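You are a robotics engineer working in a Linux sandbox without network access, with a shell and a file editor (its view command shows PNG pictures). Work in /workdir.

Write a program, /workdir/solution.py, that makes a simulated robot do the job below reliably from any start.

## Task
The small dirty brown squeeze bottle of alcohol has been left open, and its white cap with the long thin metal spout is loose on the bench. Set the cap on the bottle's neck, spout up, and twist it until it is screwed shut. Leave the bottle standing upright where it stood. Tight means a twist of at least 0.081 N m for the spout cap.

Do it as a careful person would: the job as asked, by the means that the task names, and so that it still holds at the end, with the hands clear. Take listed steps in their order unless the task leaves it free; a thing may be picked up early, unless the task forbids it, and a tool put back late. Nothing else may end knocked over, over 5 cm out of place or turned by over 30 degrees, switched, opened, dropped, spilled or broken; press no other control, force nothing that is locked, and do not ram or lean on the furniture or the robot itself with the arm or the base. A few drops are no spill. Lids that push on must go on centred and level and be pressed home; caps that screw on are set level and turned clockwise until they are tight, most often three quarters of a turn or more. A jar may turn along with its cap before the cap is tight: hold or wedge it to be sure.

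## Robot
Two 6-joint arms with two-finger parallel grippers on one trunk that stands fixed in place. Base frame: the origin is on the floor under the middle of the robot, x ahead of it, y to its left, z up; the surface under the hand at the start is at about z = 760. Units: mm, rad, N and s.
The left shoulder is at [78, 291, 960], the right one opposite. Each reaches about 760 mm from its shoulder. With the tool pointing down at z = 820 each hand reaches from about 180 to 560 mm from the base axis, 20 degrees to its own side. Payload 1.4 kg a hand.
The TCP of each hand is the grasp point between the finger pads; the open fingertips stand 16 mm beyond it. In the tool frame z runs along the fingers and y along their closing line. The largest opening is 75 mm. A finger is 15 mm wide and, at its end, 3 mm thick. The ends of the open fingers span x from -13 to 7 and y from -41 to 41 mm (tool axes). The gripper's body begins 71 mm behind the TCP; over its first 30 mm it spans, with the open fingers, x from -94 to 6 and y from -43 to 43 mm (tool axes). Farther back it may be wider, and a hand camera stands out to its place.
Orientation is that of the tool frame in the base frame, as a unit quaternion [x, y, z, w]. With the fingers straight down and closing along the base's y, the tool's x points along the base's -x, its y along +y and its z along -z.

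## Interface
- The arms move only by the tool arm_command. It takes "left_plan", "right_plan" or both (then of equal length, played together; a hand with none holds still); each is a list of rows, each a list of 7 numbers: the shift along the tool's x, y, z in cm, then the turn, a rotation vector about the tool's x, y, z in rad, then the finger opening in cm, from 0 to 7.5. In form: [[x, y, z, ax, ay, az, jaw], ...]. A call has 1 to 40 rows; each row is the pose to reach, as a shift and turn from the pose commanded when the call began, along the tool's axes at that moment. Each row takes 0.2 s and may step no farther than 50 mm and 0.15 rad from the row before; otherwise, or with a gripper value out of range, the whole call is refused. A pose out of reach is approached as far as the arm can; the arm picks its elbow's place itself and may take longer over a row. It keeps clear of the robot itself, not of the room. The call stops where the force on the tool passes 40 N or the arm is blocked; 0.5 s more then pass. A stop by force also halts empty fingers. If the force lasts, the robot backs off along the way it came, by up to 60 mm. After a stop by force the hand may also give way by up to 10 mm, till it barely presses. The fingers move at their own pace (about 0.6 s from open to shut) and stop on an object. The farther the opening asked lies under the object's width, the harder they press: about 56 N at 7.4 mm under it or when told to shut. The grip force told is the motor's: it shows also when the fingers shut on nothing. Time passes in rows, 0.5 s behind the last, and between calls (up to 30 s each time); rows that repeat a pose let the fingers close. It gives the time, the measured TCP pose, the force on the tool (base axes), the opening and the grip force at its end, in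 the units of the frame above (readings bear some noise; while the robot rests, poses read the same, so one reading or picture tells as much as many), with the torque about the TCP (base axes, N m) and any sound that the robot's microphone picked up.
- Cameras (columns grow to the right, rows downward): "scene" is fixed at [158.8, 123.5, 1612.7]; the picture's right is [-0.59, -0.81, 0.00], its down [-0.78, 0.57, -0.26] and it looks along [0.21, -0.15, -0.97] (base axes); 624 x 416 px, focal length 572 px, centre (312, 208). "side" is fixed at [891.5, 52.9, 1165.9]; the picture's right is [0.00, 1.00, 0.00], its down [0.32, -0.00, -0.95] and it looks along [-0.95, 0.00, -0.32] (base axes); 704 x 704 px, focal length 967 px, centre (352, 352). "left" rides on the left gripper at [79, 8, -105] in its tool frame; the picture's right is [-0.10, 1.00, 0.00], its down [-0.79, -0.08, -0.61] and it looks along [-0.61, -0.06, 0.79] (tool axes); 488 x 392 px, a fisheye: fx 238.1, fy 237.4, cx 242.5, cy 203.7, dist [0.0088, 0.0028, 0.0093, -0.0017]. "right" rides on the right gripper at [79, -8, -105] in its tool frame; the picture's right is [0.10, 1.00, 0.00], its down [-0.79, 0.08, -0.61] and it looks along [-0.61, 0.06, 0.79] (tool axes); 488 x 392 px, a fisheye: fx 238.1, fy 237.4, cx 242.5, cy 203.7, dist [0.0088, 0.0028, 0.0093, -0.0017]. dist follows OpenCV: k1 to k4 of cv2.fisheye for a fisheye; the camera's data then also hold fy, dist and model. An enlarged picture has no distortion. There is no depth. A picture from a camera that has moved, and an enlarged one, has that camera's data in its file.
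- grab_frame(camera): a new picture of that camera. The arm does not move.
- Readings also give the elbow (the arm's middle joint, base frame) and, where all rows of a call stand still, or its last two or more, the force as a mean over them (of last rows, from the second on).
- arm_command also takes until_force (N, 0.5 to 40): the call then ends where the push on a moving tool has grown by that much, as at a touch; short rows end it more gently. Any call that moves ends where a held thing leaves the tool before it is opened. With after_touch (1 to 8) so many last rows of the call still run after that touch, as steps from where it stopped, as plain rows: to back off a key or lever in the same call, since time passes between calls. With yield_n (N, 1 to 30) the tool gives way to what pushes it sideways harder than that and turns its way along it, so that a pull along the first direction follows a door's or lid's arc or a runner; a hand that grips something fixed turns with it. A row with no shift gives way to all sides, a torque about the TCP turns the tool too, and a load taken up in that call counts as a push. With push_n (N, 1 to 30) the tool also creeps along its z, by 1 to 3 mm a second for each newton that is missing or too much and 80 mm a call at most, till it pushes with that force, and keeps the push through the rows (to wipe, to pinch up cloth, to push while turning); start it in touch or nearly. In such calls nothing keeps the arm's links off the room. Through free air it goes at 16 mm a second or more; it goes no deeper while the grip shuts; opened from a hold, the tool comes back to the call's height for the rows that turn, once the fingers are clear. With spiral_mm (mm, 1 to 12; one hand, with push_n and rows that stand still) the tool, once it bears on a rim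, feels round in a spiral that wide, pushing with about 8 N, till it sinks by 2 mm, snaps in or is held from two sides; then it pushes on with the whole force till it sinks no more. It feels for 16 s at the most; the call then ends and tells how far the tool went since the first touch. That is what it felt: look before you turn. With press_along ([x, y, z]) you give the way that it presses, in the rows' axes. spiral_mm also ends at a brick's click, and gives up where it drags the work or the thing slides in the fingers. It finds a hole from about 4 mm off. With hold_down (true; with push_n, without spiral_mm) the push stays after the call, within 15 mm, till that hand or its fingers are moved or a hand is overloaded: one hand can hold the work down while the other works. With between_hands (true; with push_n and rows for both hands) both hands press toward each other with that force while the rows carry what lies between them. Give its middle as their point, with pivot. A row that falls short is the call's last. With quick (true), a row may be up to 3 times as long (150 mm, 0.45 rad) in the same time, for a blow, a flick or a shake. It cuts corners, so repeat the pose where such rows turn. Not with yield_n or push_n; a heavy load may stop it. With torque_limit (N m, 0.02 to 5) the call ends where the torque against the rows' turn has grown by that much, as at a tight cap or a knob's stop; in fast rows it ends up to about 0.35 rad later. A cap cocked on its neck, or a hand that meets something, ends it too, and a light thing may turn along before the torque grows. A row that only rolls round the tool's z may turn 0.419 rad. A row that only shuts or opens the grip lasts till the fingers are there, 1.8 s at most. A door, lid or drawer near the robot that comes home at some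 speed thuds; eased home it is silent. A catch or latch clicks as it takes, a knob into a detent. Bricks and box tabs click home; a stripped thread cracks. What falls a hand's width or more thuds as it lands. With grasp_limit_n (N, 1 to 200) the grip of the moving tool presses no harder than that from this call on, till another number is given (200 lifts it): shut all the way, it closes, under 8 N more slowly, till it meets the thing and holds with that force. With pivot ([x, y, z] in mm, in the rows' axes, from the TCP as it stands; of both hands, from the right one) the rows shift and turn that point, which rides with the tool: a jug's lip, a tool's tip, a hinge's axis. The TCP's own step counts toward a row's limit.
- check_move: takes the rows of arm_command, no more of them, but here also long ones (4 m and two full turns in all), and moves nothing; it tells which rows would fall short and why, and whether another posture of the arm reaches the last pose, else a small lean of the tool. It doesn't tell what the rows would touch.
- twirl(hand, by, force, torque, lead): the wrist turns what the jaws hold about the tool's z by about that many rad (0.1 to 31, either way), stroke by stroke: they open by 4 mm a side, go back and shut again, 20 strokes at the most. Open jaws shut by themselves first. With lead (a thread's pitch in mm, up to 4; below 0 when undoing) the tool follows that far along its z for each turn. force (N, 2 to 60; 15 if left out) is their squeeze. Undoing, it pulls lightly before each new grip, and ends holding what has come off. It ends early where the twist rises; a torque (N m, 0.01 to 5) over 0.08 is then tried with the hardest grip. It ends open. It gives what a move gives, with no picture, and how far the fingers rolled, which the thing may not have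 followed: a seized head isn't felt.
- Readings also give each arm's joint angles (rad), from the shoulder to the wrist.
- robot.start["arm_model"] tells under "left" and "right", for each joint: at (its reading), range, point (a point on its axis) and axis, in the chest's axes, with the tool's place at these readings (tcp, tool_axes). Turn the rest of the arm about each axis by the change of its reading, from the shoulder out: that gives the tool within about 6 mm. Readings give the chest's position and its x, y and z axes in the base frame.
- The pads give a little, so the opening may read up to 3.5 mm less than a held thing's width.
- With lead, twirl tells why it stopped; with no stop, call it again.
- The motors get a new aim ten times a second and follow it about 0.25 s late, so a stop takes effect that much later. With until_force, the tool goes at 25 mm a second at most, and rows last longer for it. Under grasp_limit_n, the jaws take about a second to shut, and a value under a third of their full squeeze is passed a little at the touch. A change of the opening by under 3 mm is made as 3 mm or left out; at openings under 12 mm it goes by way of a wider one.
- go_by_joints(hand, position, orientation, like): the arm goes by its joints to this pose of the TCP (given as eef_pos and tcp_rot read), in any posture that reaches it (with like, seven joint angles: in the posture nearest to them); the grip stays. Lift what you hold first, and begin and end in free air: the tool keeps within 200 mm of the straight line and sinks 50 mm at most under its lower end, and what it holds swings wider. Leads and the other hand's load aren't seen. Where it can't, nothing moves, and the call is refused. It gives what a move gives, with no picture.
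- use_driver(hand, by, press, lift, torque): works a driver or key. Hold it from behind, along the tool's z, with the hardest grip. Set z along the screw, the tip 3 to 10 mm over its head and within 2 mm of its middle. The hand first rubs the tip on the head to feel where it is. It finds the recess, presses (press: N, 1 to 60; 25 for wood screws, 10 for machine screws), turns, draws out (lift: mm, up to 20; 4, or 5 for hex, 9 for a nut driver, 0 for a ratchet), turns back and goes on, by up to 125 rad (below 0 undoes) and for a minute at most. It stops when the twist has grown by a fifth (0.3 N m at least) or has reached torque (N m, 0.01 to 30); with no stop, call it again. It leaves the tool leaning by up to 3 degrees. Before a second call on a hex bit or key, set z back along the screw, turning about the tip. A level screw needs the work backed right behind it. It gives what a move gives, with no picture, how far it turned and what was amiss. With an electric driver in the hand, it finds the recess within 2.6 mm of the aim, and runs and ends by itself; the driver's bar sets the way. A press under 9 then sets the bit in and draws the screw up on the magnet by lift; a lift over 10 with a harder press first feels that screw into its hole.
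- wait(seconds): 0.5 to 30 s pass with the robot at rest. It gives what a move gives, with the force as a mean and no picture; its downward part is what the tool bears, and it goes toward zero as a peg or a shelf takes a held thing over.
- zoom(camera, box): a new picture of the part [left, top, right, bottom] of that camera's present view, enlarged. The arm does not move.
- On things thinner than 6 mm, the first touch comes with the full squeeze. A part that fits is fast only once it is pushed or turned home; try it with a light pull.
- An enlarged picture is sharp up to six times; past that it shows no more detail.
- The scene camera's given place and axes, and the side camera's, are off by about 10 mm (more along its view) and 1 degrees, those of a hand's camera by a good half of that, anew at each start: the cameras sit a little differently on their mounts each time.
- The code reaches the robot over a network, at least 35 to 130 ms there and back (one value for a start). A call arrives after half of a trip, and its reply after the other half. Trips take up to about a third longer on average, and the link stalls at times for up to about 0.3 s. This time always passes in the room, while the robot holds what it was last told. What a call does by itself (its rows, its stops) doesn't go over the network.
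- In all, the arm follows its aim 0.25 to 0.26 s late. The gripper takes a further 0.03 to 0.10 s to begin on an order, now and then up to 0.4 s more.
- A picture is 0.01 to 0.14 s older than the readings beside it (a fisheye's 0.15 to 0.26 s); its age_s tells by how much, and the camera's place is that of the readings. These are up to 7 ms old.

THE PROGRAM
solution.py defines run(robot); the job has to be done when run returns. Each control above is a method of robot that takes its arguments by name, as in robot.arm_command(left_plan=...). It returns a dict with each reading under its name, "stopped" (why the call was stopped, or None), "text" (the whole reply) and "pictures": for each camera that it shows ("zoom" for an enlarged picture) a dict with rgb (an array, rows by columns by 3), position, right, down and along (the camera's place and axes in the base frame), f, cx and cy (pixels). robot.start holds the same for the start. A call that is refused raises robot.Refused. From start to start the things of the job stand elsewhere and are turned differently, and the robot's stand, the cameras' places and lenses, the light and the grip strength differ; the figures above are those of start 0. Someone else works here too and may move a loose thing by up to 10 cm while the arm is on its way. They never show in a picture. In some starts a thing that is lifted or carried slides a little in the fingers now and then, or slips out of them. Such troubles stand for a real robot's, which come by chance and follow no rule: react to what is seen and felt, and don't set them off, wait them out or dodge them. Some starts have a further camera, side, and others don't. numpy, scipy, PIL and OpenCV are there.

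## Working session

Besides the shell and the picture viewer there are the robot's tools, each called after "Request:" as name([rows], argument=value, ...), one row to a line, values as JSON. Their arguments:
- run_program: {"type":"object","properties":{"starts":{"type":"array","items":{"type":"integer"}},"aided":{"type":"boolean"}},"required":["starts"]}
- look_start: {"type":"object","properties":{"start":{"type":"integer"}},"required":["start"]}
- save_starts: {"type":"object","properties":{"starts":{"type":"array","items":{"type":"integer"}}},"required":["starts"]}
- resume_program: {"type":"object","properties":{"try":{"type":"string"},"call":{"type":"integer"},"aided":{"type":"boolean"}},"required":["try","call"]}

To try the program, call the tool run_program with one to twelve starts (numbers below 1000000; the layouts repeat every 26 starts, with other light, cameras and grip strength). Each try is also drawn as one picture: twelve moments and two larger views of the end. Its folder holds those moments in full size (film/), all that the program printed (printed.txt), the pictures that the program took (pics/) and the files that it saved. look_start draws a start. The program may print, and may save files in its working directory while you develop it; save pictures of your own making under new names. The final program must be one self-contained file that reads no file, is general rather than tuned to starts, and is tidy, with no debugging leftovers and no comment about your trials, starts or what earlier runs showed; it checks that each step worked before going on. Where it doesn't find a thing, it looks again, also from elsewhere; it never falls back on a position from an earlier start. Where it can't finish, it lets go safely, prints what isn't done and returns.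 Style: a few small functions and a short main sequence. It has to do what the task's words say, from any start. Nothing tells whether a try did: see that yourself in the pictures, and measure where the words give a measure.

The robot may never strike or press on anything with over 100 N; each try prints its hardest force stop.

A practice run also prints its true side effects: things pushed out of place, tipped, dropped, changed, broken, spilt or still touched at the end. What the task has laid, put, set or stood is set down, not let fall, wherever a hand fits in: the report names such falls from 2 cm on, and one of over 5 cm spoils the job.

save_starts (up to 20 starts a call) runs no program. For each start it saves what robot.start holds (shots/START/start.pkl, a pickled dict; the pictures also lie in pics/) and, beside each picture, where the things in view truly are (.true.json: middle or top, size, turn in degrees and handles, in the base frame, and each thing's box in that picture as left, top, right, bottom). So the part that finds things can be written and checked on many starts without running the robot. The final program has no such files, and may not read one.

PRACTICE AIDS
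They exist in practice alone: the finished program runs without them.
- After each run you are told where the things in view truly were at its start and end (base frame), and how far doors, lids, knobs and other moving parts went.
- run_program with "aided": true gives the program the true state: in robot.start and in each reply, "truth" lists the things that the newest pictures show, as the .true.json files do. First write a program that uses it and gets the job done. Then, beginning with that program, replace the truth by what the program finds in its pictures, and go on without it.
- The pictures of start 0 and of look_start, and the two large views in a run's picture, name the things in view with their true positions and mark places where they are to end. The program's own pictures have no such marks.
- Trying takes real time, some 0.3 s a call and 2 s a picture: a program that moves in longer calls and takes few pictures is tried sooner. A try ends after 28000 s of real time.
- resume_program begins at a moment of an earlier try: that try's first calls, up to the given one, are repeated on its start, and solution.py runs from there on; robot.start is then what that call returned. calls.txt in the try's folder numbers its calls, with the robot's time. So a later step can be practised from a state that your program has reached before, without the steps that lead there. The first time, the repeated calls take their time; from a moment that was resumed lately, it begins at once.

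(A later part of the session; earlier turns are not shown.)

Request:
resume_program(try="038_start1057", call=102, aided=true)

```text
start 1057: the program ran to its end; ended at 120 s after 0 calls; force stops 0; side effects: alcohol bottle is still touched; alcohol bottle/cap is still touched; picture: runs/043_start1057/film.png
truly, at the start (base frame, mm): alcohol squeeze bottle middle [412.0, -9.0, 802.0], turned 125.0 degrees; bottle side middle [404.0, 3.0, 797.0], slid to -0.0 (shut 0.0, open 5.0); spout cap middle [360.0, 10.0, 782.0], turned 90.0 degrees; three-wing screwdriver middle [547.0, 122.0, 822.0], turned 90.0 degrees; flat screwdriver middle [547.0, 98.0, 822.0], turned 90.0 degrees; star screwdriver middle [547.0, 74.0, 822.0], turned 90.0 degrees; screwdriver rack middle [545.0, 85.0, 794.0], turned 90.0 degrees; bottle cap middle [610.0, 215.0, 872.0], turned 30.0 degrees; alcohol refill bottle middle [610.0, 215.0, 817.0], turned 30.0 degrees; bottle cap middle [640.0, 295.0, 892.0], turned 30.0 degrees; replacement battery middle [585.0, -20.0, 762.0], turned 93.0 degrees; customer phone middle [582.0, -108.0, 764.0], turned 88.0 degrees; distilled water bottle middle [640.0, 295.0, 827.0], turned 30.0 degrees; parts tray middle [640.0, 105.0, 767.0], turned 90.0 degrees; soldering iron middle [555.0, 383.0, 798.0], turned 90.0 degrees; customer phone middle [585.0, -195.0, 764.0], turned 92.0 degrees
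truly, at the end (base frame, mm): alcohol squeeze bottle middle [388.0, 73.0, 802.0], turned 132.0 degrees; spout cap middle [387.0, 72.0, 870.0], turned 99.0 degrees; bottle side middle [378.0, 84.0, 797.0], slid to -0.0 (shut 0.0, open 5.0); screwdriver rack middle [545.0, 85.0, 794.0], turned 90.0 degrees; star screwdriver middle [547.0, 74.0, 822.0], turned 90.0 degrees; flat screwdriver middle [547.0, 98.0, 822.0], turned 90.0 degrees; three-wing screwdriver middle [547.0, 122.0, 822.0], turned 90.0 degrees; replacement battery middle [585.0, -20.0, 762.0], turned 93.0 degrees; parts tray middle [640.0, 105.0, 767.0], turned 90.0 degrees; bottle cap middle [610.0, 215.0, 872.0], turned 30.0 degrees; alcohol refill bottle middle [610.0, 215.0, 817.0], turned 30.0 degrees; customer phone middle [582.0, -108.0, 764.0], turned 88.0 degrees; opening pick middle [666.0, 13.0, 761.0], turned -160.0 degrees; opening pick middle [671.0, -21.0, 761.0], turned 130.0 degrees; nylon spudger middle [708.0, 41.0, 762.0], turned 93.0 degrees; customer phone middle [585.0, -195.0, 764.0], turned 92.0 degrees
truly, parts that move: bottle side slides from 0 (shut) to 5 (open) mm: -0 at the start, -0 to -0 on the way, -0 at the end; bit case lid turns from 0 (shut) to 110 (open) degrees: -0 at the start, -0 to -0 on the way, -0 at the end
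alcohol squeeze bottle [388.0, 73.0, 802.0] 132.0 None
spout cap [387.0, 72.0, 870.0] 99.0 None
bottle side [378.0, 84.0, 797.0] None -0.0
```

Request:
resume_program(try="038_start1058", call=113, aided=true)

```text
start 1058: the program ran to its end; ended at 137 s after 0 calls; force stops 0; side effects: alcohol bottle was pushed out of place; alcohol bottle is still touched; bottle wall is still touched; alcohol bottle/cap is still touched; picture: runs/044_start1058/film.png
truly, at the start (base frame, mm): alcohol squeeze bottle middle [497.0, -229.0, 802.0], turned -47.0 degrees; spout cap middle [410.0, -40.0, 782.0], turned 90.0 degrees; bottle side middle [507.0, -239.0, 797.0], slid to -0.0 (shut 0.0, open 5.0); flat screwdriver middle [597.0, 48.0, 822.0], turned 90.0 degrees; star screwdriver middle [597.0, 24.0, 822.0], turned 90.0 degrees; three-wing screwdriver middle [597.0, 72.0, 822.0], turned 90.0 degrees; screwdriver rack middle [595.0, 35.0, 794.0], turned 90.0 degrees; customer phone middle [635.0, -245.0, 764.0], turned 92.0 degrees; bit case lid middle [631.0, -365.0, 780.0], turned to -0.0 degrees (shut 0.0, open 110.0); customer phone middle [632.0, -158.0, 764.0], turned 88.0 degrees; bottle cap middle [660.0, 165.0, 872.0], turned 30.0 degrees; bit case middle [630.0, -365.0, 769.0], turned 90.0 degrees
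truly, at the end (base frame, mm): alcohol squeeze bottle middle [414.0, 66.0, 802.0], turned -1.0 degrees; spout cap middle [414.0, 65.0, 870.0], turned 101.0 degrees; bottle side middle [426.0, 66.0, 797.0], slid to 2.1 (shut 0.0, open 5.0); screwdriver rack middle [595.0, 35.0, 794.0], turned 90.0 degrees; three-wing screwdriver middle [597.0, 72.0, 822.0], turned 90.0 degrees; flat screwdriver middle [597.0, 48.0, 822.0], turned 90.0 degrees; star screwdriver middle [597.0, 24.0, 822.0], turned 90.0 degrees; replacement battery middle [635.0, -70.0, 762.0], turned 93.0 degrees; bottle cap middle [660.0, 165.0, 872.0], turned 30.0 degrees; alcohol refill bottle middle [660.0, 165.0, 817.0], turned 30.0 degrees; parts tray middle [690.0, 55.0, 767.0], turned 90.0 degrees; customer phone middle [632.0, -158.0, 764.0], turned 88.0 degrees; opening pick middle [716.0, -37.0, 761.0], turned -160.0 degrees; bottle cap middle [690.0, 245.0, 892.0], turned 30.0 degrees; distilled water bottle middle [690.0, 245.0, 827.0], turned 30.0 degrees; opening pick middle [721.0, -71.0, 761.0], turned 130.0 degrees
truly, parts that move: bottle side slides from 0 (shut) to 5 (open) mm: -0 at the start, -0 to 2.1 on the way, 2.1 at the end; bit case lid turns from 0 (shut) to 110 (open) degrees: -0 at the start, -0 to -0 on the way, -0 at the end
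alcohol squeeze bottle [414.0, 66.0, 802.0] -1.0 None
spout cap [414.0, 65.0, 870.0] 101.0 None
bottle side [426.0, 66.0, 797.0] None 2.1
```

Request:
resume_program(try="038_start1059", call=109, aided=true)

```text
start 1059: the program ran to its end; ended at 128 s after 0 calls; force stops 0; side effects: alcohol bottle was pushed out of place; alcohol bottle is still touched; alcohol bottle/cap is still touched; picture: runs/045_start1059/film.png
truly, at the start (base frame, mm): alcohol squeeze bottle middle [426.0, -66.0, 802.0], turned 80.0 degrees; spout cap middle [360.0, 10.0, 782.0], turned 90.0 degrees; bottle side middle [429.0, -52.0, 797.0], slid to -0.0 (shut 0.0, open 5.0); star screwdriver middle [547.0, 74.0, 822.0], turned 90.0 degrees; flat screwdriver middle [547.0, 98.0, 822.0], turned 90.0 degrees; three-wing screwdriver middle [547.0, 122.0, 822.0], turned 90.0 degrees; screwdriver rack middle [545.0, 85.0, 794.0], turned 90.0 degrees; customer phone middle [582.0, -108.0, 764.0], turned 88.0 degrees; customer phone middle [585.0, -195.0, 764.0], turned 92.0 degrees; replacement battery middle [585.0, -20.0, 762.0], turned 93.0 degrees; bottle cap middle [610.0, 215.0, 872.0], turned 30.0 degrees; bit case lid middle [582.0, -315.0, 780.0], turned to -0.0 degrees (shut 0.0, open 110.0); bit case middle [580.0, -315.0, 769.0], turned 90.0 degrees; alcohol refill bottle middle [610.0, 215.0, 817.0], turned 30.0 degrees; parts tray middle [640.0, 105.0, 767.0], turned 90.0 degrees
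truly, at the end (base frame, mm): alcohol squeeze bottle middle [387.0, 81.0, 802.0], turned 97.0 degrees; spout cap middle [387.0, 80.0, 870.0], turned 101.0 degrees; bottle side middle [385.0, 96.0, 798.0], slid to -0.0 (shut 0.0, open 5.0); screwdriver rack middle [545.0, 85.0, 794.0], turned 90.0 degrees; star screwdriver middle [547.0, 74.0, 822.0], turned 90.0 degrees; flat screwdriver middle [547.0, 98.0, 822.0], turned 90.0 degrees; three-wing screwdriver middle [547.0, 122.0, 822.0], turned 90.0 degrees; replacement battery middle [585.0, -20.0, 762.0], turned 93.0 degrees; parts tray middle [640.0, 105.0, 767.0], turned 90.0 degrees; bottle cap middle [610.0, 215.0, 872.0], turned 30.0 degrees; alcohol refill bottle middle [610.0, 215.0, 817.0], turned 30.0 degrees; customer phone middle [582.0, -108.0, 764.0], turned 88.0 degrees; opening pick middle [666.0, 13.0, 761.0], turned -160.0 degrees; opening pick middle [671.0, -21.0, 761.0], turned 130.0 degrees; nylon spudger middle [708.0, 41.0, 762.0], turned 93.0 degrees; bottle cap middle [640.0, 295.0, 892.0], turned 30.0 degrees
truly, parts that move: bottle side slides from 0 (shut) to 5 (open) mm: -0 at the start, -0 to -0 on the way, -0 at the end; bit case lid turns from 0 (shut) to 110 (open) degrees: -0 at the start, -0 to -0 on the way, -0 at the end
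alcohol squeeze bottle [387.0, 81.0, 802.0] 97.0 None
spout cap [387.0, 80.0, 870.0] 101.0 None
bottle side [385.0, 96.0, 798.0] None -0.0
```

Request:
resume_program(try="038_start1060", call=112, aided=true)

```text
start 1060: the program ran to its end; ended at 125 s after 0 calls; force stops 0; side effects: alcohol bottle was pushed out of place; alcohol bottle is still touched; alcohol bottle/cap is still touched; picture: runs/046_start1060/film.png
truly, at the start (base frame, mm): alcohol squeeze bottle middle [436.0, -95.0, 802.0], turned 96.0 degrees; spout cap middle [410.0, 60.0, 782.0], turned 90.0 degrees; bottle side middle [434.0, -81.0, 797.0], slid to -0.0 (shut 0.0, open 5.0); bit case lid middle [631.0, -265.0, 780.0], turned to -0.0 degrees (shut 0.0, open 110.0); star screwdriver middle [597.0, 124.0, 822.0], turned 90.0 degrees; bit case middle [630.0, -265.0, 769.0], turned 90.0 degrees; flat screwdriver middle [597.0, 148.0, 822.0], turned 90.0 degrees; solder reel middle [610.0, -370.0, 774.0], turned 110.0 degrees; three-wing screwdriver middle [597.0, 172.0, 822.0], turned 90.0 degrees; customer phone middle [635.0, -145.0, 764.0], turned 92.0 degrees; screwdriver rack middle [595.0, 135.0, 794.0], turned 90.0 degrees; customer phone middle [632.0, -58.0, 764.0], turned 88.0 degrees; jar lid middle [725.0, -240.0, 832.0], turned 100.0 degrees; waste solvent jar middle [725.0, -240.0, 797.0], turned 100.0 degrees; replacement battery middle [635.0, 30.0, 762.0], turned 93.0 degrees; bottle cap middle [660.0, 265.0, 872.0], turned 30.0 degrees
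truly, at the end (base frame, mm): alcohol squeeze bottle middle [412.0, 56.0, 802.0], turned 113.0 degrees; spout cap middle [412.0, 54.0, 870.0], turned 92.0 degrees; bottle side middle [406.0, 69.0, 798.0], slid to -0.0 (shut 0.0, open 5.0); star screwdriver middle [597.0, 124.0, 822.0], turned 90.0 degrees; screwdriver rack middle [595.0, 135.0, 794.0], turned 90.0 degrees; flat screwdriver middle [597.0, 148.0, 822.0], turned 90.0 degrees; three-wing screwdriver middle [597.0, 172.0, 822.0], turned 90.0 degrees; replacement battery middle [635.0, 30.0, 762.0], turned 93.0 degrees; customer phone middle [632.0, -58.0, 764.0], turned 88.0 degrees; parts tray middle [690.0, 155.0, 767.0], turned 90.0 degrees; customer phone middle [635.0, -145.0, 764.0], turned 92.0 degrees; opening pick middle [716.0, 63.0, 761.0], turned -160.0 degrees; opening pick middle [721.0, 29.0, 761.0], turned 130.0 degrees; bottle cap middle [660.0, 265.0, 872.0], turned 30.0 degrees; alcohol refill bottle middle [660.0, 265.0, 817.0], turned 30.0 degrees; steel dish middle [745.0, -45.0, 771.0], turned 90.0 degrees
truly, parts that move: bottle side slides from 0 (shut) to 5 (open) mm: -0 at the start, -0 to -0 on the way, -0 at the end; bit case lid turns from 0 (shut) to 110 (open) degrees: -0 at the start, -0 to -0 on the way, -0 at the end
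alcohol squeeze bottle [412.0, 56.0, 802.0] 113.0 None
spout cap [412.0, 54.0, 870.0] 92.0 None
bottle side [406.0, 69.0, 798.0] None -0.0
```

Request:
resume_program(try="038_start1061", call=101, aided=true)

```text
start 1061: the program ran to its end; ended at 116 s after 0 calls; force stops 0; side effects: alcohol bottle is still touched; bottle wall is still touched; alcohol bottle/cap is still touched; picture: runs/047_start1061/film.png
truly, at the start (base frame, mm): alcohol squeeze bottle middle [378.0, -40.0, 802.0], turned -20.0 degrees; spout cap middle [360.0, 60.0, 782.0], turned 90.0 degrees; bottle side middle [392.0, -45.0, 797.0], slid to -0.0 (shut 0.0, open 5.0); star screwdriver middle [547.0, 124.0, 822.0], turned 90.0 degrees; flat screwdriver middle [547.0, 148.0, 822.0], turned 90.0 degrees; three-wing screwdriver middle [547.0, 172.0, 822.0], turned 90.0 degrees; screwdriver rack middle [545.0, 135.0, 794.0], turned 90.0 degrees; customer phone middle [585.0, -145.0, 764.0], turned 92.0 degrees; bit case lid middle [582.0, -265.0, 780.0], turned to -0.0 degrees (shut 0.0, open 110.0); customer phone middle [582.0, -58.0, 764.0], turned 88.0 degrees; bit case middle [580.0, -265.0, 769.0], turned 90.0 degrees; replacement battery middle [585.0, 30.0, 762.0], turned 93.0 degrees; solder reel middle [560.0, -370.0, 774.0], turned 110.0 degrees; bottle cap middle [610.0, 265.0, 872.0], turned 30.0 degrees; jar lid middle [675.0, -240.0, 832.0], turned 100.0 degrees; waste solvent jar middle [675.0, -240.0, 797.0], turned 100.0 degrees
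truly, at the end (base frame, mm): alcohol squeeze bottle middle [381.0, 62.0, 802.0], turned -6.0 degrees; spout cap middle [380.0, 61.0, 870.0], turned 95.0 degrees; bottle side middle [394.0, 60.0, 797.0], slid to 1.3 (shut 0.0, open 5.0); star screwdriver middle [547.0, 124.0, 822.0], turned 90.0 degrees; screwdriver rack middle [545.0, 135.0, 794.0], turned 90.0 degrees; flat screwdriver middle [547.0, 148.0, 822.0], turned 90.0 degrees; three-wing screwdriver middle [547.0, 172.0, 822.0], turned 90.0 degrees; replacement battery middle [585.0, 30.0, 762.0], turned 93.0 degrees; customer phone middle [582.0, -58.0, 764.0], turned 88.0 degrees; parts tray middle [640.0, 155.0, 767.0], turned 90.0 degrees; opening pick middle [666.0, 63.0, 761.0], turned -160.0 degrees; customer phone middle [585.0, -145.0, 764.0], turned 92.0 degrees; opening pick middle [670.0, 29.0, 761.0], turned 130.0 degrees; alcohol refill bottle middle [610.0, 265.0, 817.0], turned 30.0 degrees; nylon spudger middle [708.0, 91.0, 762.0], turned 93.0 degrees; steel dish middle [695.0, -45.0, 771.0], turned 90.0 degrees
truly, parts that move: bottle side slides from 0 (shut) to 5 (open) mm: -0 at the start, -0 to 1.3 on the way, 1.3 at the end; bit case lid turns from 0 (shut) to 110 (open) degrees: -0 at the start, -0 to -0 on the way, -0 at the end
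alcohol squeeze bottle [381.0, 62.0, 802.0] -6.0 None
spout cap [380.0, 61.0, 870.0] 95.0 None
bottle side [394.0, 60.0, 797.0] None 1.3
```

Request:
resume_program(try="038_start1062", call=106, aided=true)

```text
start 1062: the program ran to its end; ended at 127 s after 0 calls; force stops 0; side effects: alcohol bottle was pushed out of place; alcohol bottle is still touched; alcohol bottle/cap is still touched; picture: runs/048_start1062/film.png
truly, at the start (base frame, mm): alcohol squeeze bottle middle [423.0, -181.0, 802.0], turned -88.0 degrees; spout cap middle [360.0, 10.0, 782.0], turned 90.0 degrees; bottle side middle [424.0, -195.0, 797.0], slid to -0.0 (shut 0.0, open 5.0); star screwdriver middle [547.0, 74.0, 822.0], turned 90.0 degrees; flat screwdriver middle [547.0, 98.0, 822.0], turned 90.0 degrees; three-wing screwdriver middle [547.0, 122.0, 822.0], turned 90.0 degrees; screwdriver rack middle [545.0, 85.0, 794.0], turned 90.0 degrees; bit case lid middle [581.0, -315.0, 780.0], turned to -0.0 degrees (shut 0.0, open 110.0); bit case middle [580.0, -315.0, 769.0], turned 90.0 degrees; solder reel middle [560.0, -420.0, 774.0], turned 110.0 degrees; customer phone middle [585.0, -195.0, 764.0], turned 92.0 degrees; replacement battery middle [585.0, -20.0, 762.0], turned 93.0 degrees; bottle cap middle [610.0, 215.0, 872.0], turned 30.0 degrees; customer phone middle [582.0, -108.0, 764.0], turned 88.0 degrees; jar lid middle [675.0, -290.0, 832.0], turned 100.0 degrees; alcohol refill bottle middle [610.0, 215.0, 817.0], turned 30.0 degrees
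truly, at the end (base frame, mm): alcohol squeeze bottle middle [382.0, 59.0, 802.0], turned -54.0 degrees; bottle side middle [391.0, 47.0, 797.0], slid to -0.0 (shut 0.0, open 5.0); spout cap middle [382.0, 59.0, 870.0], turned 97.0 degrees; screwdriver rack middle [545.0, 85.0, 794.0], turned 90.0 degrees; star screwdriver middle [547.0, 74.0, 822.0], turned 90.0 degrees; flat screwdriver middle [547.0, 98.0, 822.0], turned 90.0 degrees; three-wing screwdriver middle [547.0, 122.0, 822.0], turned 90.0 degrees; replacement battery middle [585.0, -20.0, 762.0], turned 93.0 degrees; customer phone middle [582.0, -108.0, 764.0], turned 88.0 degrees; parts tray middle [640.0, 105.0, 767.0], turned 90.0 degrees; bottle cap middle [610.0, 215.0, 872.0], turned 30.0 degrees; alcohol refill bottle middle [610.0, 215.0, 817.0], turned 30.0 degrees; opening pick middle [666.0, 13.0, 761.0], turned -160.0 degrees; opening pick middle [671.0, -21.0, 761.0], turned 130.0 degrees; customer phone middle [585.0, -195.0, 764.0], turned 92.0 degrees; nylon spudger middle [708.0, 41.0, 762.0], turned 93.0 degrees
truly, parts that move: bottle side slides from 0 (shut) to 5 (open) mm: -0 at the start, -0 to -0 on the way, -0 at the end; bit case lid turns from 0 (shut) to 110 (open) degrees: -0 at the start, -0 to -0 on the way, -0 at the end
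alcohol squeeze bottle [382.0, 59.0, 802.0] -54.0 None
bottle side [391.0, 47.0, 797.0] None -0.0
spout cap [382.0, 59.0, 870.0] 97.0 None
```

Request:
resume_program(try="038_start1063", call=104, aided=true)

```text
start 1063: the program ran to its end; ended at 119 s after 0 calls; force stops 0; side effects: alcohol bottle was pushed out of place; alcohol bottle is still touched; bottle wall is still touched; alcohol bottle/cap is still touched; picture: runs/049_start1063/film.png
truly, at the start (base frame, mm): alcohol squeeze bottle middle [448.0, -132.0, 802.0], turned -44.0 degrees; spout cap middle [410.0, 10.0, 782.0], turned 90.0 degrees; bottle side middle [458.0, -142.0, 797.0], slid to -0.0 (shut 0.0, open 5.0); star screwdriver middle [597.0, 74.0, 822.0], turned 90.0 degrees; flat screwdriver middle [597.0, 98.0, 822.0], turned 90.0 degrees; three-wing screwdriver middle [597.0, 122.0, 822.0], turned 90.0 degrees; screwdriver rack middle [595.0, 85.0, 794.0], turned 90.0 degrees; customer phone middle [632.0, -108.0, 764.0], turned 88.0 degrees; customer phone middle [635.0, -195.0, 764.0], turned 92.0 degrees; bit case lid middle [631.0, -315.0, 780.0], turned to -0.0 degrees (shut 0.0, open 110.0)
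truly, at the end (base frame, mm): alcohol squeeze bottle middle [413.0, 58.0, 802.0], turned -16.0 degrees; spout cap middle [412.0, 58.0, 870.0], turned 99.0 degrees; bottle side middle [425.0, 55.0, 797.0], slid to 1.1 (shut 0.0, open 5.0); screwdriver rack middle [595.0, 85.0, 794.0], turned 90.0 degrees; star screwdriver middle [597.0, 74.0, 822.0], turned 90.0 degrees; flat screwdriver middle [597.0, 98.0, 822.0], turned 90.0 degrees; three-wing screwdriver middle [597.0, 122.0, 822.0], turned 90.0 degrees; replacement battery middle [635.0, -20.0, 762.0], turned 93.0 degrees; customer phone middle [632.0, -108.0, 764.0], turned 88.0 degrees; parts tray middle [690.0, 105.0, 767.0], turned 90.0 degrees; alcohol refill bottle middle [660.0, 215.0, 817.0], turned 30.0 degrees; opening pick middle [716.0, 13.0, 761.0], turned -160.0 degrees; opening pick middle [721.0, -21.0, 761.0], turned 130.0 degrees; customer phone middle [635.0, -195.0, 764.0], turned 92.0 degrees; nylon spudger middle [758.0, 41.0, 762.0], turned 93.0 degrees; distilled water bottle middle [690.0, 295.0, 827.0], turned 30.0 degrees
truly, parts that move: bottle side slides from 0 (shut) to 5 (open) mm: -0 at the start, -0 to 1.1 on the way, 1.1 at the end; bit case lid turns from 0 (shut) to 110 (open) degrees: -0 at the start, -0 to -0 on the way, -0 at the end
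alcohol squeeze bottle [413.0, 58.0, 802.0] -16.0 None
spout cap [412.0, 58.0, 870.0] 99.0 None
bottle side [425.0, 55.0, 797.0] None 1.1
```

```bash
cd /workdir && cp prog.py solution.py && md5sum solution.py
```

```text
718da6ea9cdd920c7d48fa3fa3a8041d  solution.py
```

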